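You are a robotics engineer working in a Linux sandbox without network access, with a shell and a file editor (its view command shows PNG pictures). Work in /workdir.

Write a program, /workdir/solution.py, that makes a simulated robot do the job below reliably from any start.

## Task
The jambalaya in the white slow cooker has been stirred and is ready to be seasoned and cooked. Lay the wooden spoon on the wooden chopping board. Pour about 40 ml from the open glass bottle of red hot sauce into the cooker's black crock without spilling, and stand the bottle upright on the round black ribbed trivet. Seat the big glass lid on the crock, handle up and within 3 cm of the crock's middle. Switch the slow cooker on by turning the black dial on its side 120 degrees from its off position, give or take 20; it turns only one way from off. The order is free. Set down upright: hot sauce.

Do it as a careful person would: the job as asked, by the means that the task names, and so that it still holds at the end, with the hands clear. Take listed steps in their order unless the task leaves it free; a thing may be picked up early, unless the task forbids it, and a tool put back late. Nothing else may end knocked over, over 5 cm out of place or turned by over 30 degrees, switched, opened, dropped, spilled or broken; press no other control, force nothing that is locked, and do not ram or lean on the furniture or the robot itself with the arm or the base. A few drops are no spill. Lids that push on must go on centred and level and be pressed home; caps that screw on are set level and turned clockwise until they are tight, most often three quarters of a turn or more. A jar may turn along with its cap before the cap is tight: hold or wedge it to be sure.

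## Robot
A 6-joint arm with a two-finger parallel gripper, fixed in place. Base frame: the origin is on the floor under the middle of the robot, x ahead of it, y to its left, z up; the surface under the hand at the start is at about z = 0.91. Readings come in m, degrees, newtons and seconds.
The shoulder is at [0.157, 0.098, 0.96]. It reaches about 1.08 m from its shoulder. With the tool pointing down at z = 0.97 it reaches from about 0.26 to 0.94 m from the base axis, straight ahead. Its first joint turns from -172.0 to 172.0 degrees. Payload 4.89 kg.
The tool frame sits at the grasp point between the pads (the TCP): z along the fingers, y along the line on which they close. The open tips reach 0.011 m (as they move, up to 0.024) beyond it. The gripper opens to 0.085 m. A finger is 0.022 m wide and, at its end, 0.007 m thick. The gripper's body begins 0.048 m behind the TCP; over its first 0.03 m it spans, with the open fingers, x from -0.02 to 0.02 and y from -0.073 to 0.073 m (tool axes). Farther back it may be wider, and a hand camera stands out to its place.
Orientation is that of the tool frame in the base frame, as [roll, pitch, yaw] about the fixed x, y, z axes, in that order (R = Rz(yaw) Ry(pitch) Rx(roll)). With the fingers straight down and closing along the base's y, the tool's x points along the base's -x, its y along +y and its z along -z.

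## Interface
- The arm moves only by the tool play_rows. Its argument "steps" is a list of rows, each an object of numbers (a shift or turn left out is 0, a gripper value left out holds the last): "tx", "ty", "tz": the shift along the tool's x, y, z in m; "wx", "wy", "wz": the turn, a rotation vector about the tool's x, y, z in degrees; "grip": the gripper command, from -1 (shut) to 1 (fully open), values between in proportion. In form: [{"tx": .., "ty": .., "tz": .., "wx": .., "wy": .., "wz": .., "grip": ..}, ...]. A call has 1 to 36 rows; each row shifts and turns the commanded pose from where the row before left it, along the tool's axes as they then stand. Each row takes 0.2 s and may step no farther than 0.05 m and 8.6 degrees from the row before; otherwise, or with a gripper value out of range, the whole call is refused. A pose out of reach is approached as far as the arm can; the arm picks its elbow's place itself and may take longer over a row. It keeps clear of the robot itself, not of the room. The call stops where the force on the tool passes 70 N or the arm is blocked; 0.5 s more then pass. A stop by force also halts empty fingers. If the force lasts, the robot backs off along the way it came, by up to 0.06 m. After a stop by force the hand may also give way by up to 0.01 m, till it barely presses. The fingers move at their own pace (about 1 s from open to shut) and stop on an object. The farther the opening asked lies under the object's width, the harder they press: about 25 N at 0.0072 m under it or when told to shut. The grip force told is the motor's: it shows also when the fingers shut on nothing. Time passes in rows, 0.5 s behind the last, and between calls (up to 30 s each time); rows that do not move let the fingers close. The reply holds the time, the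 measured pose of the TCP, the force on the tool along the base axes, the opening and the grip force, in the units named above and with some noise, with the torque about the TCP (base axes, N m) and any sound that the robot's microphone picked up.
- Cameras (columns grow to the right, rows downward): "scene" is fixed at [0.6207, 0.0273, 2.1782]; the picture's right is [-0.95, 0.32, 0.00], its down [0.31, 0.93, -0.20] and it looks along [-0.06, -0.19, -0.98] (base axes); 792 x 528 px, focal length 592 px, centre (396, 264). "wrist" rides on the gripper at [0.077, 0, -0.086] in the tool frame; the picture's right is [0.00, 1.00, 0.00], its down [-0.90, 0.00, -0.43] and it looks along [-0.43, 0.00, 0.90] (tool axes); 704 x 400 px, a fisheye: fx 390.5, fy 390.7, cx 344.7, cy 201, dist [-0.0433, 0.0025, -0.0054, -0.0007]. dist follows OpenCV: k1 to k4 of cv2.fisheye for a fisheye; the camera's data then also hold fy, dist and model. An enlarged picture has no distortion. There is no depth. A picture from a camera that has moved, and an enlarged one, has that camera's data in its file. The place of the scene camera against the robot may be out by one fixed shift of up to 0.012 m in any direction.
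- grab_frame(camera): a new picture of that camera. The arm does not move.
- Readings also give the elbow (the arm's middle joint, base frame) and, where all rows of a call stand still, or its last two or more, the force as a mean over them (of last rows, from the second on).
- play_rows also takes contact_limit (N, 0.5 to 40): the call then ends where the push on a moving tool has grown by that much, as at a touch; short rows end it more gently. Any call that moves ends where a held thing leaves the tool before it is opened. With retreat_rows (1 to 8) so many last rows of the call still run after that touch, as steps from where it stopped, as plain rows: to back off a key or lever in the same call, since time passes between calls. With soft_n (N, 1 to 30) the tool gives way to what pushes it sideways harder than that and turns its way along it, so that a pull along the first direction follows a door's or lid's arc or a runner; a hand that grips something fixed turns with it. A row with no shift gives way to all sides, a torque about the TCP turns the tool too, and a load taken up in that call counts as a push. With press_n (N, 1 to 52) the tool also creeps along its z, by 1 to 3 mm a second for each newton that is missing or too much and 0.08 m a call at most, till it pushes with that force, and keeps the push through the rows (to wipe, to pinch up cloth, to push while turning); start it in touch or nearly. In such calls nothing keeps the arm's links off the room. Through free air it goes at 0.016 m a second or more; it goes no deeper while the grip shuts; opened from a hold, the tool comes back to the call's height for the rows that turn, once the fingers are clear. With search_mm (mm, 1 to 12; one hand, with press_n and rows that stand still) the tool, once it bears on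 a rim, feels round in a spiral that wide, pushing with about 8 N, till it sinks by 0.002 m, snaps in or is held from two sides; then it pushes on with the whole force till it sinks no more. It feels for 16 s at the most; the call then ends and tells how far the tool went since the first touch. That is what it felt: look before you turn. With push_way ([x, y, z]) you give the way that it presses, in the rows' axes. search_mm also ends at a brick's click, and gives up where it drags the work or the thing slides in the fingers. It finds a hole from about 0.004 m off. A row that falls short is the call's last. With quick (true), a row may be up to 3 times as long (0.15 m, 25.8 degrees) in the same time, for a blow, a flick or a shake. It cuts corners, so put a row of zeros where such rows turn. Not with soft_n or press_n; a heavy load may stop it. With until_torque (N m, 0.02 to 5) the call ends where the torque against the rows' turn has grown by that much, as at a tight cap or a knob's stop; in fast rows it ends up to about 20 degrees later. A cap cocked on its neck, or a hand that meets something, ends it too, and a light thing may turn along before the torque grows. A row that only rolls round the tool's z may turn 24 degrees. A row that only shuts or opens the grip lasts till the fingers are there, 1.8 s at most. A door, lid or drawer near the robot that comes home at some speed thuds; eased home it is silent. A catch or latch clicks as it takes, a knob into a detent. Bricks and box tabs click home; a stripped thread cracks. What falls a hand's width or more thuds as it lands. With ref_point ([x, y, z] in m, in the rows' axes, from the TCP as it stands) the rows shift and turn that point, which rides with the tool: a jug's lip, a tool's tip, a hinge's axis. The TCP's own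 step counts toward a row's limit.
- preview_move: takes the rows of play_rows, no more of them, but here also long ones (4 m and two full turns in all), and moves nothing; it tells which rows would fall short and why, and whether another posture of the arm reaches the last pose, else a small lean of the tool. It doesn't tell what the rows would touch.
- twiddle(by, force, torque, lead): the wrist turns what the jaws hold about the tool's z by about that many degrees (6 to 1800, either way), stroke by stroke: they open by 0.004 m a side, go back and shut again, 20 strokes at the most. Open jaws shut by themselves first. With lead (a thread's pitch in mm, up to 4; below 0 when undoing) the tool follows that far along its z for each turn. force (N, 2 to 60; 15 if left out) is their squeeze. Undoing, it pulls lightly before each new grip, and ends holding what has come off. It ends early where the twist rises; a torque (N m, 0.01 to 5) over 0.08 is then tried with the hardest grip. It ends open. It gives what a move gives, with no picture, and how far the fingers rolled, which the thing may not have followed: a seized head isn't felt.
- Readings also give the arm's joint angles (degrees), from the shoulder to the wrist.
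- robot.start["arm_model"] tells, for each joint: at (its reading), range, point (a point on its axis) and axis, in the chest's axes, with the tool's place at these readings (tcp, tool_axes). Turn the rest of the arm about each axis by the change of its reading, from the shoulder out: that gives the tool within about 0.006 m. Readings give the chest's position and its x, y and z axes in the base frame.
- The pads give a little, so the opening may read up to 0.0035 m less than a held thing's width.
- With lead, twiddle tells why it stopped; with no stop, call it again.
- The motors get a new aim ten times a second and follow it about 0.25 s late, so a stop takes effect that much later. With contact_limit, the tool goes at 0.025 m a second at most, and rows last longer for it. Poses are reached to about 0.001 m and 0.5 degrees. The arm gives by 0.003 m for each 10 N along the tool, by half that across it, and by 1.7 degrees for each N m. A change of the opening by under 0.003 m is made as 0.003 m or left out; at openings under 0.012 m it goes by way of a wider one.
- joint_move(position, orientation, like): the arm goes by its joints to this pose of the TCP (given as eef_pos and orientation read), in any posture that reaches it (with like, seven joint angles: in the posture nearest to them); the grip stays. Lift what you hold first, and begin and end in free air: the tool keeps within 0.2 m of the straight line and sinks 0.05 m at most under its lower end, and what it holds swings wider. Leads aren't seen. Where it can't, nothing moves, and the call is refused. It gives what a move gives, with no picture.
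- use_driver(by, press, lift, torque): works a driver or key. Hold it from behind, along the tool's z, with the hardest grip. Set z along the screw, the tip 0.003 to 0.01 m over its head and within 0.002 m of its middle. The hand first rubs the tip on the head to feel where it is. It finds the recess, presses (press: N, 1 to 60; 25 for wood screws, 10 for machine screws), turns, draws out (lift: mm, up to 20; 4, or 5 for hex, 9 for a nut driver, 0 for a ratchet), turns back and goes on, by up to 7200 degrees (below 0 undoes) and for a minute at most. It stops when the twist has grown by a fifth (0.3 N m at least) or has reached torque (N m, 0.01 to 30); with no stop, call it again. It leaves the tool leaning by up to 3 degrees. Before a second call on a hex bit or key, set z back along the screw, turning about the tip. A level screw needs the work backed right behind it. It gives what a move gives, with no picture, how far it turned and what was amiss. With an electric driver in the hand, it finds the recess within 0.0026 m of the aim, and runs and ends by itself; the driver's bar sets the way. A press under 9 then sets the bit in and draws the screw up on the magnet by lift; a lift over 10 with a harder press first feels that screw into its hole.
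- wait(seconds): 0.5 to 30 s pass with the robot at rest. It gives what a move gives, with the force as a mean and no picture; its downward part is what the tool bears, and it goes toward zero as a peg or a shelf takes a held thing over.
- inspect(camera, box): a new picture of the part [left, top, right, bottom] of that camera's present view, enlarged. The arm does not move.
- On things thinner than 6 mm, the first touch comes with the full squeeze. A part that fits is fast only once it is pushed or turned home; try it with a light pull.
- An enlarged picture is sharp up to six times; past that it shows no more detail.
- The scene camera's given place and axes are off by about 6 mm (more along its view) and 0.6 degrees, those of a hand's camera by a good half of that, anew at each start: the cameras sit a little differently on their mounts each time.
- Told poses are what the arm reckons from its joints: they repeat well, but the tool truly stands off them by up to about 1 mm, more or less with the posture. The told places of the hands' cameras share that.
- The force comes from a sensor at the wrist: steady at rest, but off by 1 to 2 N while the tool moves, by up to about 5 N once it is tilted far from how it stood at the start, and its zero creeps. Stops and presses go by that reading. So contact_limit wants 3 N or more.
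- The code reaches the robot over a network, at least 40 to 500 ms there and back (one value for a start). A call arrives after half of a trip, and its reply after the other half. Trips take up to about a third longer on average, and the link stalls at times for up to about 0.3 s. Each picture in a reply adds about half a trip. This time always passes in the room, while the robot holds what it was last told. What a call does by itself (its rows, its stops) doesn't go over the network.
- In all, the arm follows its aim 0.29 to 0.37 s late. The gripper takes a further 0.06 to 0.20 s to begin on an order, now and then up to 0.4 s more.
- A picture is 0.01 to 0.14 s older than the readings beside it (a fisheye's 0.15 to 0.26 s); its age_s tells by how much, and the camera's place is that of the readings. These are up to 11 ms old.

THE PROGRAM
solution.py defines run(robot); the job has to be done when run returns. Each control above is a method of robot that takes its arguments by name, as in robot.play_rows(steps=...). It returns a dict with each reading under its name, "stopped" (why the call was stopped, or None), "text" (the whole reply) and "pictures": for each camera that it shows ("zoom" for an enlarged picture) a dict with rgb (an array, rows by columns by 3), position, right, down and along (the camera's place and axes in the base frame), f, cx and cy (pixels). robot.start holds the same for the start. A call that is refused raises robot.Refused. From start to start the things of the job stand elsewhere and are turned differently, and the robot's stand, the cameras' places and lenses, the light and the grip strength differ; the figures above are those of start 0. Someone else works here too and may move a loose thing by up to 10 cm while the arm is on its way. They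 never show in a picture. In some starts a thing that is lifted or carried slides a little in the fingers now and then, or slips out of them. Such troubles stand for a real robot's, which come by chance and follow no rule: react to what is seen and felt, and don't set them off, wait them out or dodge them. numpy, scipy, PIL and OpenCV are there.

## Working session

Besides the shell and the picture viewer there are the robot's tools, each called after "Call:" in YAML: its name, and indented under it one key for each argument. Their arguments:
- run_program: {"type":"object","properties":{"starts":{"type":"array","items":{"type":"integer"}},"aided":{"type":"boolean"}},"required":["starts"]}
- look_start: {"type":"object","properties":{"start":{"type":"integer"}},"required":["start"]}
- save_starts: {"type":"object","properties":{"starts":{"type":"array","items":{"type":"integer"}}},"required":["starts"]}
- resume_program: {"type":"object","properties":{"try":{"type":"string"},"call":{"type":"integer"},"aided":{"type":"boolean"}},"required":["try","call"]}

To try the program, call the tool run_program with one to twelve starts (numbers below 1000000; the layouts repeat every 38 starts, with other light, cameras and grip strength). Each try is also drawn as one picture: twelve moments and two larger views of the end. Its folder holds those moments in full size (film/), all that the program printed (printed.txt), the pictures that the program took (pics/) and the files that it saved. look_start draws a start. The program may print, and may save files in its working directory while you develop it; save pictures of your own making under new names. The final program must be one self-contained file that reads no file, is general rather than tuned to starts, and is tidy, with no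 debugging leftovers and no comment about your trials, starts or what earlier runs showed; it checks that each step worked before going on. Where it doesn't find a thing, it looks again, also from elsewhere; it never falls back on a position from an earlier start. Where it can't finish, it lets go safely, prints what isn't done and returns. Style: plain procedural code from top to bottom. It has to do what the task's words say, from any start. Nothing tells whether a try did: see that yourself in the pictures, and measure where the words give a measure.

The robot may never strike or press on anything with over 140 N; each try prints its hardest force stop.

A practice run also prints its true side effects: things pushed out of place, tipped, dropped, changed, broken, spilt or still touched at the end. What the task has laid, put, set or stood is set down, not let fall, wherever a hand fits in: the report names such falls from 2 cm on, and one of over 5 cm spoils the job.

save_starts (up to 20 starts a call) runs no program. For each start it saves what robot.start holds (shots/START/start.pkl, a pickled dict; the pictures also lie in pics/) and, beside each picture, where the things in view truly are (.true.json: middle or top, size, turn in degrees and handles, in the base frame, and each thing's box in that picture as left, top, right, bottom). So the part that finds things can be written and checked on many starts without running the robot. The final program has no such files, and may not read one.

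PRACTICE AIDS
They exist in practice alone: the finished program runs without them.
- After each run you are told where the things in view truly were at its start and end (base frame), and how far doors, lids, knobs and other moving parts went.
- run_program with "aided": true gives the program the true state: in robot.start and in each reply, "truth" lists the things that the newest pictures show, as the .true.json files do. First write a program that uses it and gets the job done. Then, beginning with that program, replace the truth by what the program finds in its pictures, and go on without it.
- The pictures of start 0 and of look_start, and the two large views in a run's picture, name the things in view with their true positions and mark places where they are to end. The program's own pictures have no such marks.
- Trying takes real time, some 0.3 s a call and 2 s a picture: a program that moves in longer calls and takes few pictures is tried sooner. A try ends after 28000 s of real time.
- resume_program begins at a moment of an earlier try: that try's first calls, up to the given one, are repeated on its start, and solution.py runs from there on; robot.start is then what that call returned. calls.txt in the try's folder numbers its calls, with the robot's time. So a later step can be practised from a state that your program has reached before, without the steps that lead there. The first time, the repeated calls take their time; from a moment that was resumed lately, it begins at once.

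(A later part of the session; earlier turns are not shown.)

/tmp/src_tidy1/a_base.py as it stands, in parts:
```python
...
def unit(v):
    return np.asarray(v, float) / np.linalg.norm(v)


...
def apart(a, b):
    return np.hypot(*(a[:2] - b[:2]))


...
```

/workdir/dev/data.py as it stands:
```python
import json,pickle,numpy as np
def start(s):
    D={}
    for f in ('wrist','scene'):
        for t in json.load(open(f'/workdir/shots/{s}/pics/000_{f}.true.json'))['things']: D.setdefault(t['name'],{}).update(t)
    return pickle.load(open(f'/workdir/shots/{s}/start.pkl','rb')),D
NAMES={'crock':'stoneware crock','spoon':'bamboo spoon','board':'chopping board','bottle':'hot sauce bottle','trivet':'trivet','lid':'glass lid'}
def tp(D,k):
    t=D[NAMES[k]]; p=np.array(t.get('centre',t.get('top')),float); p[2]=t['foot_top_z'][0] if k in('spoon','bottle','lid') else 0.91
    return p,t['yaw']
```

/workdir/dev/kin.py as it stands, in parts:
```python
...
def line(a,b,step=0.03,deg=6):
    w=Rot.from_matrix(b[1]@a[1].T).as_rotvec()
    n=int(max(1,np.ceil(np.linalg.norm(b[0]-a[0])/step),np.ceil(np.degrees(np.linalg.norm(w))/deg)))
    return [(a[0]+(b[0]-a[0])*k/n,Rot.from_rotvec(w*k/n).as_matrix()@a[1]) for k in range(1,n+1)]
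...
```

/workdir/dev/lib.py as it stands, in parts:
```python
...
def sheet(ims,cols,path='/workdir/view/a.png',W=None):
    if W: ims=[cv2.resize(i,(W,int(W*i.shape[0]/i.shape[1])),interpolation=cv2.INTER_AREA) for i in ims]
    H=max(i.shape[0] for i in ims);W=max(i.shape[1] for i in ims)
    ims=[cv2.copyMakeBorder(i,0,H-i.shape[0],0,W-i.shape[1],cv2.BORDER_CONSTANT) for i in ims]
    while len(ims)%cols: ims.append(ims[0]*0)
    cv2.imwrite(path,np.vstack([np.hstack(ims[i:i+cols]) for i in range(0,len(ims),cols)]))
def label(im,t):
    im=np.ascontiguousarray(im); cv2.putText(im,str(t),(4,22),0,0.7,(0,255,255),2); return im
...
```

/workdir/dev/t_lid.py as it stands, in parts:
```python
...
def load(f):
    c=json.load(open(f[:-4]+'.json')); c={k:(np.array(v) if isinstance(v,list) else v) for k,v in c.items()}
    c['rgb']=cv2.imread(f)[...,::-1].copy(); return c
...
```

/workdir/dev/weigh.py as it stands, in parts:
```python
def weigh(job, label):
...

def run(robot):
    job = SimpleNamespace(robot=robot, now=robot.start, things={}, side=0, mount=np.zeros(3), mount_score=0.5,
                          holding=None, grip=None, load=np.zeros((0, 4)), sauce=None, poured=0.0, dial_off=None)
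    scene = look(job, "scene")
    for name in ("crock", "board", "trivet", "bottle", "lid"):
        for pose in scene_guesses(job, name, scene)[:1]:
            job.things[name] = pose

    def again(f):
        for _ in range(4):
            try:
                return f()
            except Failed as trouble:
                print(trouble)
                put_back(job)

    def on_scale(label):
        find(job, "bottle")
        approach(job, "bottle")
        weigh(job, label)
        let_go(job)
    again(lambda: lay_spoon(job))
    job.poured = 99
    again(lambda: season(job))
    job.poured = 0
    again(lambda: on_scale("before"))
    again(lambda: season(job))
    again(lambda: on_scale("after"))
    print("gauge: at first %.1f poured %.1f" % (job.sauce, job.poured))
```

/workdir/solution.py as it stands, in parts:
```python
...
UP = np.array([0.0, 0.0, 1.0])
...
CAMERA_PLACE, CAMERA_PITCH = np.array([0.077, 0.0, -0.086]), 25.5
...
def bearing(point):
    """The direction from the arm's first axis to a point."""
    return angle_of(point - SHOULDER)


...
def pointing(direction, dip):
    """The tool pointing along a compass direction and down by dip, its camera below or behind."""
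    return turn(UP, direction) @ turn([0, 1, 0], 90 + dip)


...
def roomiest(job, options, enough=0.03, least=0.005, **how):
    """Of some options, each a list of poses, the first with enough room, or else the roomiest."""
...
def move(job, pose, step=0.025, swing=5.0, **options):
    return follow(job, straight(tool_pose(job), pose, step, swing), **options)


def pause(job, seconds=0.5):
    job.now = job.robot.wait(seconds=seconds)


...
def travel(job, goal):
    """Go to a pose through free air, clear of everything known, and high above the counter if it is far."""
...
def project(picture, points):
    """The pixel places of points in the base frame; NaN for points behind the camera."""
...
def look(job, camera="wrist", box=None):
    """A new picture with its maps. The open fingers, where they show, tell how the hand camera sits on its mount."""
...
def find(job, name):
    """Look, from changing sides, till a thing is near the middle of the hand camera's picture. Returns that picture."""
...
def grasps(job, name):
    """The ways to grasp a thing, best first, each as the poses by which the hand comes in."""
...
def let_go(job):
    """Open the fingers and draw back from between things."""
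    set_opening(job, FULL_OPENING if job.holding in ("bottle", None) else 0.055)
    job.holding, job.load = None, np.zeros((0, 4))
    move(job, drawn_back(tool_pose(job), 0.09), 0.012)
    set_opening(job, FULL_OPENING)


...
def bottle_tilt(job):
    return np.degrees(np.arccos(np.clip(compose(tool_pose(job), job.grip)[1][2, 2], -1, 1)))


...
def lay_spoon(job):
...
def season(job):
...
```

Call:
run_program:
  starts: [29,27]
  aided: true

```text
start 29: the program ran to its end; ended at 2341 s after 812 calls; force stops 0; side effects: none; picture: runs/025_start29/film.png
truly, at the start (base frame, m): bamboo spoon middle [0.73, -0.2, 1.113], turned 165.0 degrees; chopping board top [0.45, -0.59, 0.92], turned -93.0 degrees; hot sauce bottle middle [0.326, -0.323, 1.001], turned -141.0 degrees; stoneware crock middle [0.75, -0.2, 1.043], turned 161.0 degrees; trivet top [0.423, -0.055, 0.928], turned -5.0 degrees; glass lid middle [0.394, 0.193, 0.949], turned 88.0 degrees; crock rim top [0.75, -0.2, 1.097], turned -90.0 degrees; heat dial middle [0.794, -0.074, 0.978], turned to 0.0 degrees (shut 0.0, open 180.0); trivet middle [0.423, -0.055, 0.919], turned -5.0 degrees
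truly, at the end (base frame, m): bamboo spoon middle [0.442, -0.592, 0.925], turned 90.0 degrees; chopping board top [0.45, -0.59, 0.92], turned -93.0 degrees; hot sauce bottle middle [0.436, -0.043, 1.019], turned -113.0 degrees; stoneware crock middle [0.75, -0.2, 1.043], turned 161.0 degrees; trivet top [0.423, -0.055, 0.928], turned -5.0 degrees; glass lid middle [0.394, 0.193, 0.949], turned 88.0 degrees; crock rim top [0.75, -0.2, 1.097], turned -90.0 degrees; heat dial middle [0.794, -0.074, 0.978], turned to 0.0 degrees (shut 0.0, open 180.0); trivet middle [0.423, -0.055, 0.919], turned -5.0 degrees; top island drawer unit drawer middle [0.541, -0.23, 0.778], slid to 0.0 (shut 0.0, open 0.475); slow cooker middle [0.75, -0.2, 0.998], turned 161.0 degrees
truly, parts that move: heat dial turns from 0 (shut) to 180 (open) degrees: 0 at the start, 0 to 0 on the way, 0 at the end; kitchen timer's dial turns from 0 (shut) to 355 (open) degrees: 0 at the start, 0 to 0 on the way, 0 at the end; top island drawer unit drawer slides from 0 (shut) to 475 (open) mm: 0 at the start, 0 to 0 on the way, 0 at the end; second island drawer unit drawer slides from 0 (shut) to 475 (open) mm: 0 at the start, 0 to 0 on the way, 0 at the end
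before grams 253.1 median 254.8 sd 31.2
after grams 218.3 median 219.2 sd 33.0
gauge: at first 103.0 poured 40.6

start 27: the program ran to its end; ended at 2221 s after 802 calls; force stops 0; side effects: none; picture: runs/025_start27/film.png
truly, at the start (base frame, m): bamboo spoon middle [0.73, -0.3, 1.113], turned 165.0 degrees; chopping board top [0.45, -0.69, 0.92], turned -93.0 degrees; hot sauce bottle middle [0.426, -0.433, 1.001], turned -128.0 degrees; stoneware crock middle [0.75, -0.3, 1.043], turned 161.0 degrees; trivet top [0.407, -0.263, 0.928], turned -78.0 degrees; glass lid middle [0.416, 0.22, 0.949], turned 91.0 degrees; crock rim top [0.75, -0.3, 1.097], turned -90.0 degrees; heat dial middle [0.793, -0.174, 0.978], turned to 0.0 degrees (shut 0.0, open 180.0); trivet middle [0.407, -0.263, 0.919], turned -78.0 degrees
truly, at the end (base frame, m): bamboo spoon middle [0.444, -0.695, 0.925], turned 90.0 degrees; chopping board top [0.45, -0.69, 0.92], turned -93.0 degrees; hot sauce bottle middle [0.424, -0.25, 1.019], turned -111.0 degrees; stoneware crock middle [0.75, -0.3, 1.043], turned 161.0 degrees; trivet top [0.407, -0.263, 0.928], turned -78.0 degrees; glass lid middle [0.416, 0.22, 0.949], turned 91.0 degrees; crock rim top [0.75, -0.3, 1.097], turned -90.0 degrees; heat dial middle [0.793, -0.174, 0.978], turned to 0.0 degrees (shut 0.0, open 180.0); trivet middle [0.407, -0.263, 0.919], turned -78.0 degrees; top island drawer unit drawer middle [0.541, -0.33, 0.778], slid to 0.0 (shut 0.0, open 0.475); slow cooker middle [0.75, -0.3, 0.998], turned 161.0 degrees; bamboo chopping board middle [0.45, -0.69, 0.915], turned -90.0 degrees
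truly, parts that move: heat dial turns from 0 (shut) to 180 (open) degrees: 0 at the start, 0 to 0 on the way, 0 at the end; kitchen timer's dial turns from 0 (shut) to 355 (open) degrees: 0 at the start, 0 to 0 on the way, 0 at the end; top island drawer unit drawer slides from 0 (shut) to 475 (open) mm: 0 at the start, 0 to 0 on the way, 0 at the end; second island drawer unit drawer slides from 0 (shut) to 475 (open) mm: 0 at the start, 0 to 0 on the way, 0 at the end
before grams 244.6 median 249.7 sd 37.6
after grams 206.0 median 203.9 sd 37.0
gauge: at first 105.7 poured 43.2
```

```bash
cd /workdir && python - <<'EOF'
s=open('dev/weigh.py').read()
a=s.index('    again(lambda: lay_spoon(job))')
s=s[:a]+'''    global DOSE
    import pickle
    shots, eyes = [], []

    def pictures(label):
        find(job, "crock")
        target = job.things["crock"][0] + 0.12 * UP
        if not eyes:
            for slope, swing in ((75, 0), (50, 0), (55, 70)):
                d = bearing(target) + swing
                R = pointing(d, min(slope + CAMERA_PITCH, 95))
                eyes.append((target - 0.36 * pointing(d, slope)[:, 2] - R @ CAMERA_PLACE, R))
        for k, pose in enumerate(eyes):
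            travel(job, pose)
            move(job, pose)
            pause(job, 2)
            p = look(job)
            u, v = project(p, target)
            z = look(job, box=[int(u - 140), max(int(v - 125), 0), int(u + 140), min(int(v + 125), 400)])
            z.pop("maps")
            shots.append((label, k, z, job.poured))
        find(job, "bottle")
        travel(job, roomiest(job, grasps(job, "bottle"), enough=0.025, without=["bottle"], tips=False)[0])
        pause(job, 2)
        u, v = project(look(job), job.things["bottle"][0] + 0.06 * UP)
        z = look(job, box=[int(u - 90), max(int(v - 110), 0), int(u + 90), min(int(v + 110), 400)])
        z.pop("maps")
        shots.append((label, "bottle", z, job.things["bottle"][0]))
        pickle.dump(shots, open("shots.pkl", "wb"))

    again(lambda: lay_spoon(job))
    job.poured = 99
    again(lambda: season(job))
    job.poured = 0
    again(lambda: pictures("before"))
    again(lambda: on_scale("before"))
    again(lambda: season(job))
    print("gauge: at first %.1f poured %.1f" % (job.sauce, job.poured))
    again(lambda: pictures("mid"))
    DOSE = 70
    again(lambda: season(job))
    again(lambda: pictures("after"))
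    again(lambda: on_scale("after"))
    print("gauge: at first %.1f poured %.1f" % (job.sauce, job.poured))


_left = sauce_left


def sauce_left(job):
    r = _left(job)
    print("   left", r, "tilt %.1f" % bottle_tilt(job))
    return r
'''
s=s.replace("    global DOSE\n","").replace("def run(robot):\n","def run(robot):\n    global DOSE\n")
open('dev/weigh.py','w').write(s)
EOF
cat src/[a-y]_*.py dev/weigh.py > solution.py; python -c "compile(open('solution.py').read(),'s','exec')"
```

```text
(no output)
```

Call:
run_program:
  starts: [29,27,30]
  aided: true

```text
start 29: the program ran to its end; ended at 2534 s after 919 calls; force stops 0; side effects: none; picture: runs/026_start29/film.png
truly, at the start (base frame, m): bamboo spoon middle [0.73, -0.2, 1.113], turned 165.0 degrees; chopping board top [0.45, -0.59, 0.92], turned -93.0 degrees; hot sauce bottle middle [0.326, -0.323, 1.001], turned -141.0 degrees; stoneware crock middle [0.75, -0.2, 1.043], turned 161.0 degrees; trivet top [0.423, -0.055, 0.928], turned -5.0 degrees; glass lid middle [0.394, 0.193, 0.949], turned 88.0 degrees; crock rim top [0.75, -0.2, 1.097], turned -90.0 degrees; heat dial middle [0.794, -0.074, 0.978], turned to 0.0 degrees (shut 0.0, open 180.0); trivet middle [0.423, -0.055, 0.919], turned -5.0 degrees
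truly, at the end (base frame, m): bamboo spoon middle [0.456, -0.595, 0.925], turned 90.0 degrees; chopping board top [0.45, -0.59, 0.92], turned -93.0 degrees; hot sauce bottle middle [0.432, -0.049, 1.019], turned -143.0 degrees; stoneware crock middle [0.75, -0.2, 1.043], turned 161.0 degrees; trivet top [0.423, -0.055, 0.928], turned -5.0 degrees; glass lid middle [0.394, 0.193, 0.949], turned 88.0 degrees; crock rim top [0.75, -0.2, 1.097], turned -90.0 degrees; heat dial middle [0.794, -0.074, 0.978], turned to 0.0 degrees (shut 0.0, open 180.0); trivet middle [0.423, -0.055, 0.919], turned -5.0 degrees; top island drawer unit drawer middle [0.541, -0.23, 0.778], slid to 0.0 (shut 0.0, open 0.475); slow cooker middle [0.75, -0.2, 0.998], turned 161.0 degrees
truly, parts that move: heat dial turns from 0 (shut) to 180 (open) degrees: 0 at the start, 0 to 0 on the way, 0 at the end; kitchen timer's dial turns from 0 (shut) to 355 (open) degrees: 0 at the start, 0 to 0 on the way, 0 at the end; top island drawer unit drawer slides from 0 (shut) to 475 (open) mm: 0 at the start, 0 to 0 on the way, 0 at the end; second island drawer unit drawer slides from 0 (shut) to 475 (open) mm: 0 at the start, 0 to 0 on the way, 0 at the end
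there is no clear way for the arm
there is no clear way for the arm
there is no clear way for the arm
there is no clear way for the arm
before grams 250.4 median 249.7 sd 33.5
   left 96.95002705268452 tilt 63.5
   left 100.33409401411997 tilt 74.3
   left 76.72013156657214 tilt 77.6
   left 63.29851788829716 tilt 81.2
gauge: at first 100.3 poured 37.0
there is no clear way for the arm
there is no clear way for the arm
there is no clear way for the arm
there is no clear way for the arm
   left None tilt 63.5
   left 61.42811649237674 tilt 70.5
   left 61.217105042762604 tilt 81.2
   left 43.98036394395159 tilt 86.6
   left 44.49067241603372 tilt 84.2
   left 37.18971510281515 tilt 86.6
   left 36.80828507435478 tilt 86.6
   left None tilt 86.6
   left 26.697098229448407 tilt 86.1
there is no clear way for the arm
there is no clear way for the arm
there is no clear way for the arm
there is no clear way for the arm
after grams 192.3 median 188.6 sd 32.2
gauge: at first 100.3 poured 73.6

start 27: the program ran to its end; ended at 2408 s after 909 calls; force stops 0; side effects: none; picture: runs/026_start27/film.png
truly, at the start (base frame, m): bamboo spoon middle [0.73, -0.3, 1.113], turned 165.0 degrees; chopping board top [0.45, -0.69, 0.92], turned -93.0 degrees; hot sauce bottle middle [0.426, -0.433, 1.001], turned -128.0 degrees; stoneware crock middle [0.75, -0.3, 1.043], turned 161.0 degrees; trivet top [0.407, -0.263, 0.928], turned -78.0 degrees; glass lid middle [0.416, 0.22, 0.949], turned 91.0 degrees; crock rim top [0.75, -0.3, 1.097], turned -90.0 degrees; heat dial middle [0.793, -0.174, 0.978], turned to 0.0 degrees (shut 0.0, open 180.0); trivet middle [0.407, -0.263, 0.919], turned -78.0 degrees
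truly, at the end (base frame, m): bamboo spoon middle [0.455, -0.683, 0.925], turned 90.0 degrees; chopping board top [0.45, -0.69, 0.92], turned -93.0 degrees; hot sauce bottle middle [0.424, -0.249, 1.019], turned -112.0 degrees; stoneware crock middle [0.75, -0.3, 1.043], turned 161.0 degrees; trivet top [0.407, -0.263, 0.928], turned -78.0 degrees; glass lid middle [0.416, 0.22, 0.949], turned 91.0 degrees; crock rim top [0.75, -0.3, 1.097], turned -90.0 degrees; heat dial middle [0.793, -0.174, 0.978], turned to 0.0 degrees (shut 0.0, open 180.0); trivet middle [0.407, -0.263, 0.919], turned -78.0 degrees; top island drawer unit drawer middle [0.541, -0.33, 0.778], slid to 0.0 (shut 0.0, open 0.475); slow cooker middle [0.75, -0.3, 0.998], turned 161.0 degrees; bamboo chopping board middle [0.45, -0.69, 0.915], turned -90.0 degrees
truly, parts that move: heat dial turns from 0 (shut) to 180 (open) degrees: 0 at the start, 0 to 0 on the way, 0 at the end; kitchen timer's dial turns from 0 (shut) to 355 (open) degrees: 0 at the start, 0 to 0 on the way, 0 at the end; top island drawer unit drawer slides from 0 (shut) to 475 (open) mm: 0 at the start, 0 to 0 on the way, 0 at the end; second island drawer unit drawer slides from 0 (shut) to 475 (open) mm: 0 at the start, 0 to 0 on the way, 0 at the end
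there is no clear way for the arm
there is no clear way for the arm
there is no clear way for the arm
there is no clear way for the arm
before grams 238.9 median 239.6 sd 38.8
   left 102.51109189428593 tilt 63.3
   left 106.1302324419209 tilt 73.1
   left 88.0259449533988 tilt 76.7
   left 69.59577034086973 tilt 80.1
gauge: at first 106.1 poured 36.5
there is no clear way for the arm
there is no clear way for the arm
there is no clear way for the arm
there is no clear way for the arm
   left None tilt 63.2
   left 66.84509716741428 tilt 71.2
   left 70.27833042231032 tilt 80.0
   left 55.86436604535595 tilt 85.5
   left 52.30120678477171 tilt 81.8
   left 42.364007307572784 tilt 85.3
   left 38.19852899641456 tilt 85.5
there is no clear way for the arm
there is no clear way for the arm
there is no clear way for the arm
there is no clear way for the arm
after grams 187.7 median 188.6 sd 38.9
gauge: at first 106.1 poured 67.9

start 30: the program ran to its end; ended at 2362 s after 923 calls; force stops 0; side effects: none; picture: runs/026_start30/film.png
truly, at the start (base frame, m): bamboo spoon middle [0.73, -0.3, 1.113], turned 165.0 degrees; chopping board top [0.45, -0.69, 0.92], turned -93.0 degrees; hot sauce bottle middle [0.363, -0.445, 1.001], turned -27.0 degrees; stoneware crock middle [0.75, -0.3, 1.043], turned 161.0 degrees; trivet top [0.45, -0.26, 0.928], turned -90.0 degrees; glass lid middle [0.39, -0.022, 0.949], turned -1.0 degrees; crock rim top [0.75, -0.3, 1.097], turned -90.0 degrees; heat dial middle [0.793, -0.174, 0.978], turned to 0.0 degrees (shut 0.0, open 180.0)
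truly, at the end (base frame, m): bamboo spoon middle [0.443, -0.691, 0.925], turned 90.0 degrees; chopping board top [0.45, -0.69, 0.92], turned -93.0 degrees; hot sauce bottle middle [0.46, -0.248, 1.019], turned -18.0 degrees; stoneware crock middle [0.75, -0.3, 1.043], turned 161.0 degrees; trivet top [0.45, -0.26, 0.928], turned -90.0 degrees; glass lid middle [0.39, -0.022, 0.949], turned -1.0 degrees; crock rim top [0.75, -0.3, 1.097], turned -90.0 degrees; heat dial middle [0.793, -0.174, 0.978], turned to 0.0 degrees (shut 0.0, open 180.0); trivet middle [0.45, -0.26, 0.919], turned -90.0 degrees; slow cooker middle [0.75, -0.3, 0.998], turned 161.0 degrees; bamboo chopping board middle [0.45, -0.69, 0.915], turned -90.0 degrees
truly, parts that move: heat dial turns from 0 (shut) to 180 (open) degrees: 0 at the start, 0 to 0 on the way, 0 at the end; kitchen timer's dial turns from 0 (shut) to 355 (open) degrees: 0 at the start, 0 to 0 on the way, 0 at the end; top island drawer unit drawer slides from 0 (shut) to 475 (open) mm: 0 at the start, 0 to 0 on the way, 0 at the end; second island drawer unit drawer slides from 0 (shut) to 475 (open) mm: 0 at the start, 0 to 0 on the way, 0 at the end
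there is no clear way for the arm
there is no clear way for the arm
there is no clear way for the arm
there is no clear way for the arm
before grams 228.5 median 229.4 sd 29.1
   left 97.01445706864665 tilt 63.3
   left 98.0378965967068 tilt 74.4
   left 75.58913232379253 tilt 78.1
   left 60.25107041505077 tilt 81.6
gauge: at first 98.0 poured 37.8
there is no clear way for the arm
there is no clear way for the arm
there is no clear way for the arm
there is no clear way for the arm
   left None tilt 63.4
   left 67.35738215527913 tilt 70.6
   left 65.51073973032949 tilt 79.8
   left 45.43424442241036 tilt 86.1
   left 34.22130000410409 tilt 84.0
   left 46.343241628213846 tilt 85.6
   left 45.802933683350695 tilt 83.3
   left 18.538182672069322 tilt 87.1
   left 38.74744303285195 tilt 88.7
   left None tilt 84.7
   left 26.21276059609158 tilt 86.8
there is no clear way for the arm
there is no clear way for the arm
there is no clear way for the arm
there is no clear way for the arm
after grams 163.7 median 163.1 sd 26.1
gauge: at first 98.0 poured 71.8
```

```bash
cd /workdir && python - <<'EOF'
s=open('dev/weigh.py').read()
a=s.index('        if not eyes:'); b=s.index('        for k, pose in enumerate(eyes):')
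s=s[:a]+'''        if not eyes:
            for slope, swing in ((68, 0), (48, 20), (52, 80)):
                options = []
                for dist, ds, dw in product((0.36, 0.32, 0.4), (0, -4, 4), (0, 15, -15, 30)):
                    d = bearing(target) + swing + dw
                    R = pointing(d, slope + ds + CAMERA_PITCH - 8)
                    options.append([(target - dist * pointing(d, slope + ds)[:, 2] - R @ CAMERA_PLACE, R)])
                try:
                    eyes.append(roomiest(job, options)[0])
                except NoRoom:
                    print("no eye", slope, swing)
'''+s[b:]
s=s.replace('''            travel(job, pose)
''','''            try:
                travel(job, pose)
            except NoRoom:
                print("no way", k)
                continue
''')
s=s.replace('''    job.poured = 99
    again(lambda: season(job))
    job.poured = 0
''','')
s=s.replace('''    again(lambda: on_scale("before"))\n''','').replace('''    again(lambda: on_scale("after"))\n''','')
s=s.replace('''        shots.append((label, "bottle", z, job.things["bottle"][0]))
''','''        shots.append((label, "bottle", z, job.things["bottle"][0]))
        for pose in roomiest(job, grasps(job, "bottle"), enough=0.025, without=["bottle"], tips=False)[1:3]:
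            move(job, pose, 0.015)
        pause(job, 2)
        u, v = project(look(job), job.things["bottle"][0] + 0.07 * UP)
        z = look(job, box=[int(u - 120), max(int(v - 150), 0), int(u + 120), min(int(v + 150), 400)])
        z.pop("maps")
        shots.append((label, "near", z, job.things["bottle"][0]))
        let_go(job)
''')
open('dev/level.py','w').write(s)
EOF
cat src/[a-y]_*.py dev/level.py > solution.py; python -c "compile(open('solution.py').read(),'s','exec')"; sed -n 1,60p dev/fake.py
```

```text
"""Kinematic dry run of the whole program over all layouts, with perception replaced by the truth."""
from lib import *
import lib,traceback
class Fake:
    class Refused(Exception): pass
    def __init__(s,r,T):
        s.start=r; s.pose=tool_pose(SimpleNamespace(now=r)); s.open=0.085; s.T=T; s.rows=0; s.calls=0; s.minroom=(9,''); s.job=None; s.q=joints_for(s.pose); s.log=[]
    def reply(s,stop=None):
        return {'eef_pos':list(s.pose[0]),'orientation':list(Rotation.from_matrix(s.pose[1]).as_euler('xyz',degrees=True)),'opening':s.open,'stopped':stop,'joint angles':np.insert(s.q,2,0)}
    def wait(s,seconds): return s.reply()
    def play_rows(s,steps,contact_limit=None):
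        s.calls+=1; f=sys._getframe(); names=[]
        while f: names.append(f.f_code.co_name); f=f.f_back
        for row in steps:
            s.rows+=1
            if 'grip' in row:
                s.open=(row['grip']+1)/2*0.085
                if row['grip']==-1: s.open={'lay_spoon':0.0256,'season':0.0445,'cover':0.0124,'switch_on':0.045}[[n for n in names if n in('lay_spoon','season','cover','switch_on')][0]]
            t=np.array([row.get(k,0) for k in('tx','ty','tz')]); w=np.array([row.get(k,0) for k in('wx','wy','wz')])
            assert np.linalg.norm(t)<=0.05 and np.linalg.norm(w)<=8.6
            s.pose=compose(s.pose,(t,Rotation.from_rotvec(w,degrees=True).as_matrix()))
            q=joints_for(s.pose)
            if q is None: print('    UNREACHABLE in',names[1:6]); return s.reply('unreachable')
            if abs(q-s.q).max()>30: print('    JUMP in',names[1:6],s.q,q)
            s.q=q
            if s.job:
                room=clearance(s.job,q,tips='travel' in names or 'tip' in names)
                if room<s.minroom[0]: s.minroom=(room,'<'.join(n for n in names[2:6]),q.round())
            if 'lower' in names and s.pose[0][2]<sys._getframe(3).f_locals['goal'][0][2]+0.0001: return s.reply('touch')
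        return s.reply()
def fspot(job,name,picture,guess=None,least=0):
    R=job.robot; R.job=job; p,y=R.T[name]; place=(guess or job.things[name])[0]
    if abs(place[2]-p[2])>0.005: return 0.001
    off=apart(p,place)
    if off>0.17: return None
    job.things[name]=standing(p,y); return off
V=[0]
def fsauce(job):
    return V[0]
def ftip(job,d,t):
    _tip(job,d,t); V[0]=min(V[0],volume(max(t,1),0.183*np.cos(np.radians(t))-0.008*np.sin(np.radians(t)))+18) if t>60 else V[0]
A=[0]
def fturn(job,dial,by): _turn(job,dial,by); A[0]+=by
_tip,_turn=lib.tip,lib.turn_dial
lib.check_lean=lambda job:None; lib.tip=ftip; lib.turn_dial=fturn; lib.sauce_left=fsauce; lib.spot=fspot
lib.look=lambda job,*a,**k:{}; lib.with_maps=lambda p:p; lib.masked=lambda p,b:p
lib.scene_guesses=lambda job,name,pic:[standing(*job.robot.T[name])]
lib.handle_direction=lambda pic,place:CUR['lid'][1]
def fdial(job,pic):
    d=dial_at(job,CUR['crock'][1]-90); eye=compose(tool_pose(job),(CAMERA_PLACE,np.eye(3)))[0]
    a=wrap(angle_of(eye-job.things['crock'][0])-angle_of(d[1][:,2]))
    if abs(a)>50: print('    dial seen at',a)
    return d if abs(a)<60 else None
lib.spot_dial=fdial; lib.pointer_angle=lambda p,d:A[0]-90
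if __name__=='__main__':
    shift=float(sys.argv[1]); rng=np.random.default_rng(int(sys.argv[2]))
    for s,r,T in starts([int(x) for x in sys.argv[3:]] or range(38)):
        if 'board' not in T: T['board']=(T['crock'][0]+[-0.3,-0.39,0],-93)
        note=''
        if shift:
```

Call:
run_program:
  starts: [29,30]
  aided: true

```text
start 29: the program ran to its end; ended at 504 s after 284 calls; force stops 0; side effects: none; picture: runs/027_start29/film.png
truly, at the start (base frame, m): bamboo spoon middle [0.73, -0.2, 1.113], turned 165.0 degrees; chopping board top [0.45, -0.59, 0.92], turned -93.0 degrees; hot sauce bottle middle [0.326, -0.323, 1.001], turned -141.0 degrees; stoneware crock middle [0.75, -0.2, 1.043], turned 161.0 degrees; trivet top [0.423, -0.055, 0.928], turned -5.0 degrees; glass lid middle [0.394, 0.193, 0.949], turned 88.0 degrees; crock rim top [0.75, -0.2, 1.097], turned -90.0 degrees; heat dial middle [0.794, -0.074, 0.978], turned to 0.0 degrees (shut 0.0, open 180.0); trivet middle [0.423, -0.055, 0.919], turned -5.0 degrees
truly, at the end (base frame, m): bamboo spoon middle [0.455, -0.594, 0.925], turned 89.0 degrees; chopping board top [0.45, -0.59, 0.92], turned -93.0 degrees; hot sauce bottle middle [0.428, -0.054, 1.019], turned -128.0 degrees; stoneware crock middle [0.75, -0.2, 1.043], turned 161.0 degrees; trivet top [0.423, -0.055, 0.928], turned -5.0 degrees; glass lid middle [0.394, 0.193, 0.949], turned 88.0 degrees; crock rim top [0.75, -0.2, 1.097], turned -90.0 degrees; heat dial middle [0.794, -0.074, 0.978], turned to 0.0 degrees (shut 0.0, open 180.0); trivet middle [0.423, -0.055, 0.919], turned -5.0 degrees; top island drawer unit drawer middle [0.541, -0.23, 0.778], slid to 0.0 (shut 0.0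, open 0.475); slow cooker middle [0.75, -0.2, 0.998], turned 161.0 degrees
truly, parts that move: heat dial turns from 0 (shut) to 180 (open) degrees: 0 at the start, 0 to 0 on the way, 0 at the end; kitchen timer's dial turns from 0 (shut) to 355 (open) degrees: 0 at the start, 0 to 0 on the way, 0 at the end; top island drawer unit drawer slides from 0 (shut) to 475 (open) mm: 0 at the start, 0 to 0 on the way, 0 at the end; second island drawer unit drawer slides from 0 (shut) to 475 (open) mm: 0 at the start, 0 to 0 on the way, 0 at the end
   left 96.75241575044825 tilt 63.7
   left 100.24713163733432 tilt 74.6
   left 80.29113472098375 tilt 77.4
   left 61.89387965481851 tilt 81.3
gauge: at first 100.2 poured 38.4
   left None tilt 63.5
   left 60.41094235379366 tilt 70.7
   left 60.90764645538393 tilt 81.4
   left 46.41001595181372 tilt 86.6
   left 46.84305386970671 tilt 83.5
   left 31.70026595489007 tilt 86.5
gauge: at first 100.2 poured 68.5

start 30: the program ran to its end; ended at 482 s after 294 calls; force stops 0; side effects: none; picture: runs/027_start30/film.png
truly, at the start (base frame, m): bamboo spoon middle [0.73, -0.3, 1.113], turned 165.0 degrees; chopping board top [0.45, -0.69, 0.92], turned -93.0 degrees; hot sauce bottle middle [0.363, -0.445, 1.001], turned -27.0 degrees; stoneware crock middle [0.75, -0.3, 1.043], turned 161.0 degrees; trivet top [0.45, -0.26, 0.928], turned -90.0 degrees; glass lid middle [0.39, -0.022, 0.949], turned -1.0 degrees; crock rim top [0.75, -0.3, 1.097], turned -90.0 degrees; heat dial middle [0.793, -0.174, 0.978], turned to 0.0 degrees (shut 0.0, open 180.0)
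truly, at the end (base frame, m): bamboo spoon middle [0.454, -0.691, 0.925], turned 91.0 degrees; chopping board top [0.45, -0.69, 0.92], turned -93.0 degrees; hot sauce bottle middle [0.455, -0.256, 1.019], turned -23.0 degrees; stoneware crock middle [0.75, -0.3, 1.043], turned 161.0 degrees; trivet top [0.45, -0.26, 0.928], turned -90.0 degrees; glass lid middle [0.39, -0.022, 0.949], turned -1.0 degrees; crock rim top [0.75, -0.3, 1.097], turned -90.0 degrees; heat dial middle [0.793, -0.174, 0.978], turned to 0.0 degrees (shut 0.0, open 180.0); trivet middle [0.45, -0.26, 0.919], turned -90.0 degrees; top island drawer unit drawer middle [0.541, -0.33, 0.778], slid to 0.0 (shut 0.0, open 0.475); slow cooker middle [0.75, -0.3, 0.998], turned 161.0 degrees; bamboo chopping board middle [0.45, -0.69, 0.915], turned -90.0 degrees
truly, parts that move: heat dial turns from 0 (shut) to 180 (open) degrees: 0 at the start, 0 to 0 on the way, 0 at the end; kitchen timer's dial turns from 0 (shut) to 355 (open) degrees: 0 at the start, 0 to 0 on the way, 0 at the end; top island drawer unit drawer slides from 0 (shut) to 475 (open) mm: 0 at the start, 0 to 0 on the way, 0 at the end; second island drawer unit drawer slides from 0 (shut) to 475 (open) mm: 0 at the start, 0 to 0 on the way, 0 at the end
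   left 97.07560832766829 tilt 63.3
   left 97.7221073424272 tilt 74.3
   left 75.45338491796937 tilt 78.1
   left 60.50086913315058 tilt 81.9
gauge: at first 97.7 poured 37.2
   left None tilt 63.7
   left 65.12683899144426 tilt 70.5
   left 62.39054616184761 tilt 80.4
   left 41.927972372007254 tilt 86.8
   left 39.969146912076404 tilt 84.2
   left 31.918120580984983 tilt 87.1
   left None tilt 87.2
   left 30.87280575032049 tilt 86.5
gauge: at first 97.7 poured 66.8
```

```bash
cd /workdir/dev && python - <<'EOF'
from lib import *
S=pickle.load(open('../runs/027_start29/shots.pkl','rb'))
for s in S: print(s[0],s[1],s[2]['rgb'].shape,round(s[2]['f']),s[2]['position'],s[3])
sheet([label(s[2]['rgb'][...,::-1],f'{s[0]} {s[1]}') for s in S],5,W=380)
EOF
```

```text
before 0 (704, 704, 3) 848 [ 0.622 -0.167  1.367] 0.0
before 1 (704, 704, 3) 850 [ 0.51  -0.221  1.301] 0.0
before 2 (704, 704, 3) 850 [ 0.606 -0.373  1.317] 0.0
before bottle (704, 704, 3) 1172 [ 0.145 -0.476  1.011] [ 0.327 -0.324  0.91 ]
before near (704, 704, 3) 829 [ 0.205 -0.426  0.996] [ 0.327 -0.324  0.91 ]
mid 0 (704, 704, 3) 850 [ 0.621 -0.167  1.368] 38.35325198251581
mid 1 (704, 704, 3) 849 [ 0.51  -0.22   1.301] 38.35325198251581
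mid 2 (704, 704, 3) 850 [ 0.605 -0.372  1.317] 38.35325198251581
mid bottle (704, 704, 3) 1171 [ 0.283 -0.239  1.03 ] [ 0.429 -0.054  0.928]
mid near (704, 704, 3) 828 [ 0.331 -0.18   1.014] [ 0.429 -0.054  0.928]
after 0 (704, 704, 3) 850 [ 0.62  -0.166  1.367] 68.54686568244425
after 1 (704, 704, 3) 851 [ 0.51  -0.22   1.301] 68.54686568244425
after 2 (704, 704, 3) 852 [ 0.605 -0.372  1.317] 68.54686568244425
after bottle (704, 704, 3) 1172 [ 0.282 -0.243  1.029] [ 0.428 -0.057  0.928]
after near (704, 704, 3) 828 [ 0.33  -0.182  1.014] [ 0.428 -0.057  0.928]
```

View /workdir/view/a.png

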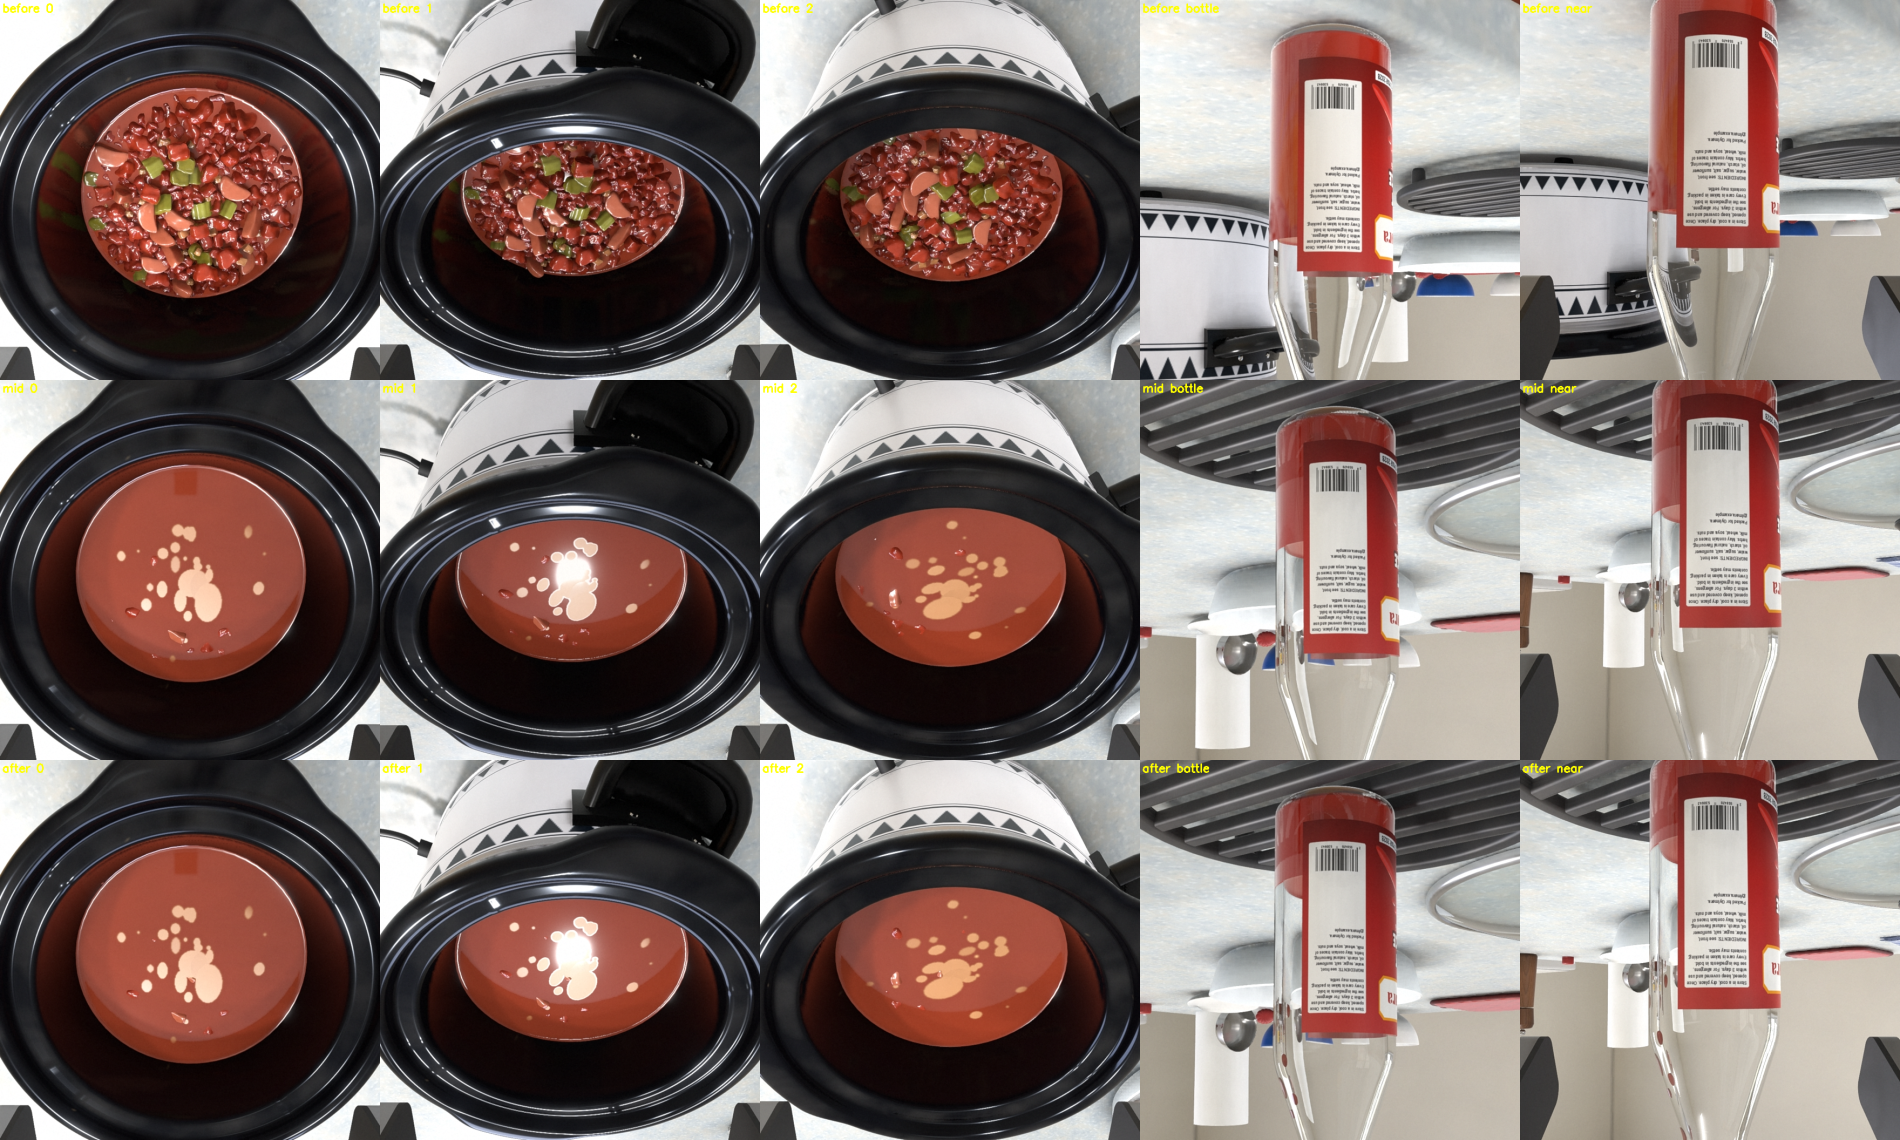

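```bash
cd /workdir/dev && cat > t_crocklevel.py <<'EOF'
from lib import *
from scipy.optimize import least_squares
for run,mid in (('027_start29',[0.75,-0.2]),('027_start30',[0.75,-0.3])):
  S=pickle.load(open(f'../runs/{run}/shots.pkl','rb'))
  for lab in('before','mid','after'):
    obs=[]
    for s in S:
        if s[0]!=lab or isinstance(s[1],str): continue
        c=s[2]; R=c['rgb'][...,0].astype(float); G_=c['rgb'][...,1].astype(float)
        m=ndimage.binary_fill_holes(ndimage.binary_closing((R>85)&(R>1.3*G_),iterations=4))
        l,n=ndimage.label(m); m=l==np.argmax(np.bincount(l.ravel())[1:])+1
        cnt=max(cv2.findContours(m.astype(np.uint8),cv2.RETR_EXTERNAL,cv2.CHAIN_APPROX_NONE)[0],key=len)[:,0].astype(float)
        if s[1]!=0: cnt=cnt[cnt[:,1]>np.percentile(cnt[:,1],42)]
        rays=(cnt[:,:1]+.5-c['cx'])/c['f']*np.array(c['right'])+(cnt[:,1:]+.5-c['cy'])/c['f']*np.array(c['down'])+np.array(c['along'])
        obs.append((c['position'],rays,s[3]))
    def res(x): return np.concatenate([np.hypot(*((p+r*((x[2]-p[2])/r[:,2:]))[:,:2]-x[:2]).T)-x[3] for p,r,_ in obs])
    f=least_squares(res,[*mid,1.02,0.09],loss='soft_l1',f_scale=0.0003)
    print(run,lab,len(obs),'gauge %.1f'%obs[0][2],(f.x*1e3).round(2),'rms %.2f'%(np.median(abs(f.fun))*1e3))
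EOF
python t_crocklevel.py; python - <<'EOF'
from lib import *
ims=[]
for run in ('027_start29','027_start30'):
  S=pickle.load(open(f'../runs/{run}/shots.pkl','rb'))
  for s in S:
    if s[1]!='bottle': continue
    c=s[2]; p=s[3]; d=unit((p-c['position'])*[1,1,0]); y=np.cross(UP,d)
    H,Y=np.mgrid[0.12:-0.01:-0.0002,0.03:-0.03:-0.0002]
    uv=project(c,p+H[...,None]*UP+Y[...,None]*y).astype(np.float32)
    im=cv2.remap(c['rgb'][...,::-1].copy(),uv[...,0],uv[...,1],cv2.INTER_CUBIC)
    for h in range(0,120,5): cv2.line(im,(0,int((120-h)*5)),(22 if h%10==0 else 12,int((120-h)*5)),(255,0,0),1); 
    for h in range(0,120,10): cv2.putText(im,str(h),(270,int((120-h)*5)),0,0.4,(255,0,0),1)
    for k in range(0,300,25): cv2.line(im,(k,640),(k,650),(255,0,0),1)
    ims.append(label(im,s[0]))
sheet(ims,6)
EOF
```

```text
027_start29 before 3 gauge 0.0 [ 747.5  -201.49 1030.64   89.03] rms 2.77
027_start29 mid 3 gauge 38.4 [ 748.97 -202.14 1035.77   90.17] rms 2.00
027_start29 after 3 gauge 68.5 [ 748.41 -202.16 1037.19   90.58] rms 2.02
027_start30 before 3 gauge 0.0 [ 746.93 -299.5  1030.99   88.72] rms 2.69
027_start30 mid 3 gauge 37.2 [ 748.11 -299.47 1036.99   89.2 ] rms 1.62
027_start30 after 3 gauge 66.8 [ 748.37 -299.46 1037.76   89.46] rms 1.46
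```

View /workdir/view/a.png

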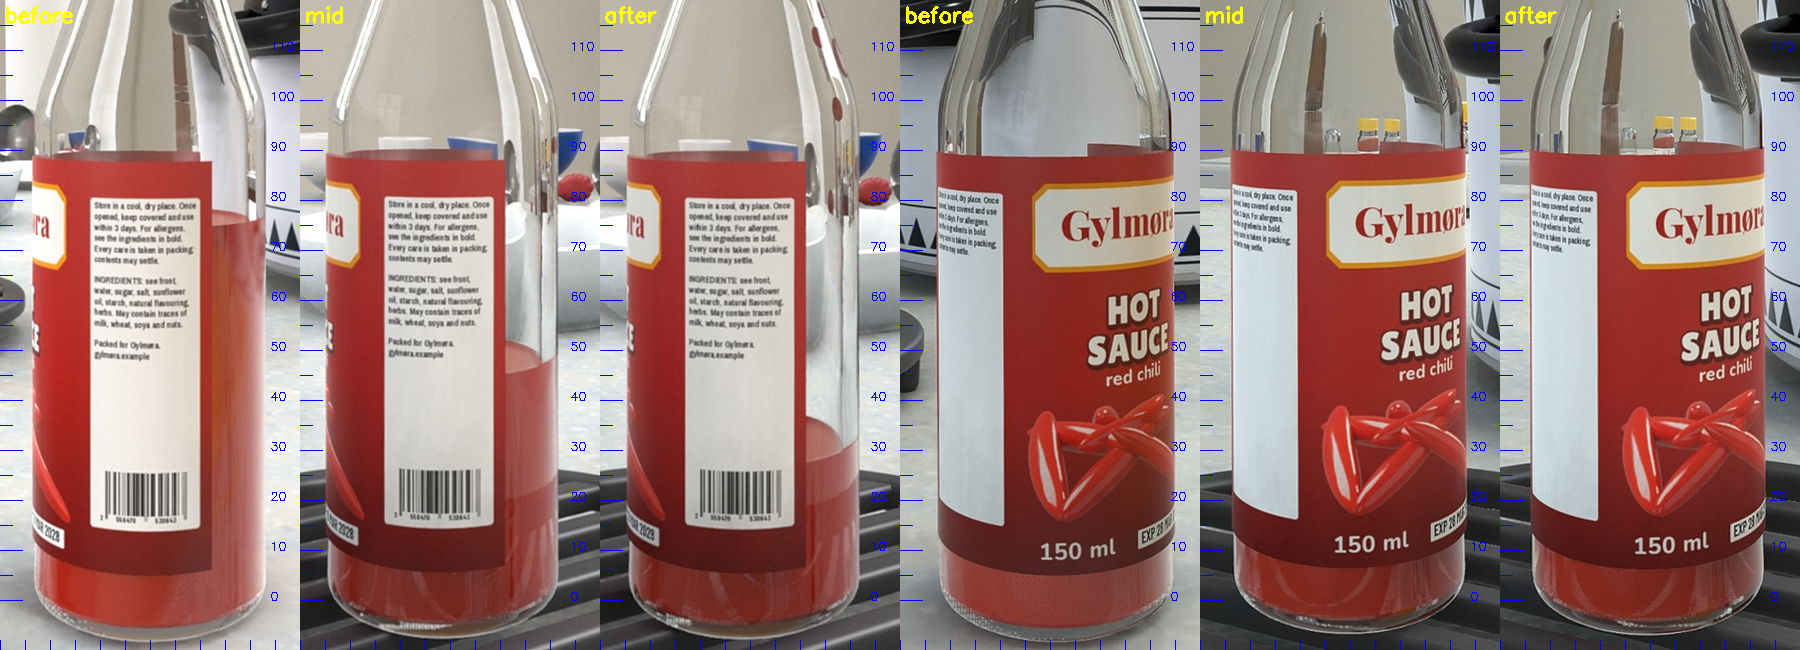

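```bash
cd /workdir/dev && python - <<'EOF'
from lib import *
ims=[]
for run,lab in (('027_start29','mid'),('027_start29','after'),('027_start30','before')):
  S=pickle.load(open(f'../runs/{run}/shots.pkl','rb'))
  for s in S:
    if s[1]!='near' or s[0]!=lab: continue
    c=s[2]; p=s[3]; d=unit((p-c['position'])*[1,1,0]); y=np.cross(UP,d)
    H,Y=np.mgrid[0.125:0.02:-0.0001,0.03:-0.03:-0.0001]
    uv=project(c,p+H[...,None]*UP+Y[...,None]*y).astype(np.float32)
    im=cv2.remap(c['rgb'][...,::-1].copy(),uv[...,0],uv[...,1],cv2.INTER_CUBIC)
    for h in range(20,125,5): cv2.line(im,(0,int((125-h)*10)),(22 if h%10==0 else 12,int((125-h)*10)),(255,0,0),1); 
    for h in range(20,125,10): cv2.putText(im,str(h),(25,int((125-h)*10)),0,0.4,(255,0,0),1)
    for k in range(0,600,10): cv2.line(im,(k,320),(k,325+5*(k%50==0)),(255,0,0),1)
    ims.append(label(im,s[0])); print(apart(p,c['position']))
sheet(ims,3)
EOF
```

```text
0.15944968818814434
0.1586414600879402
0.15249075440538548
```

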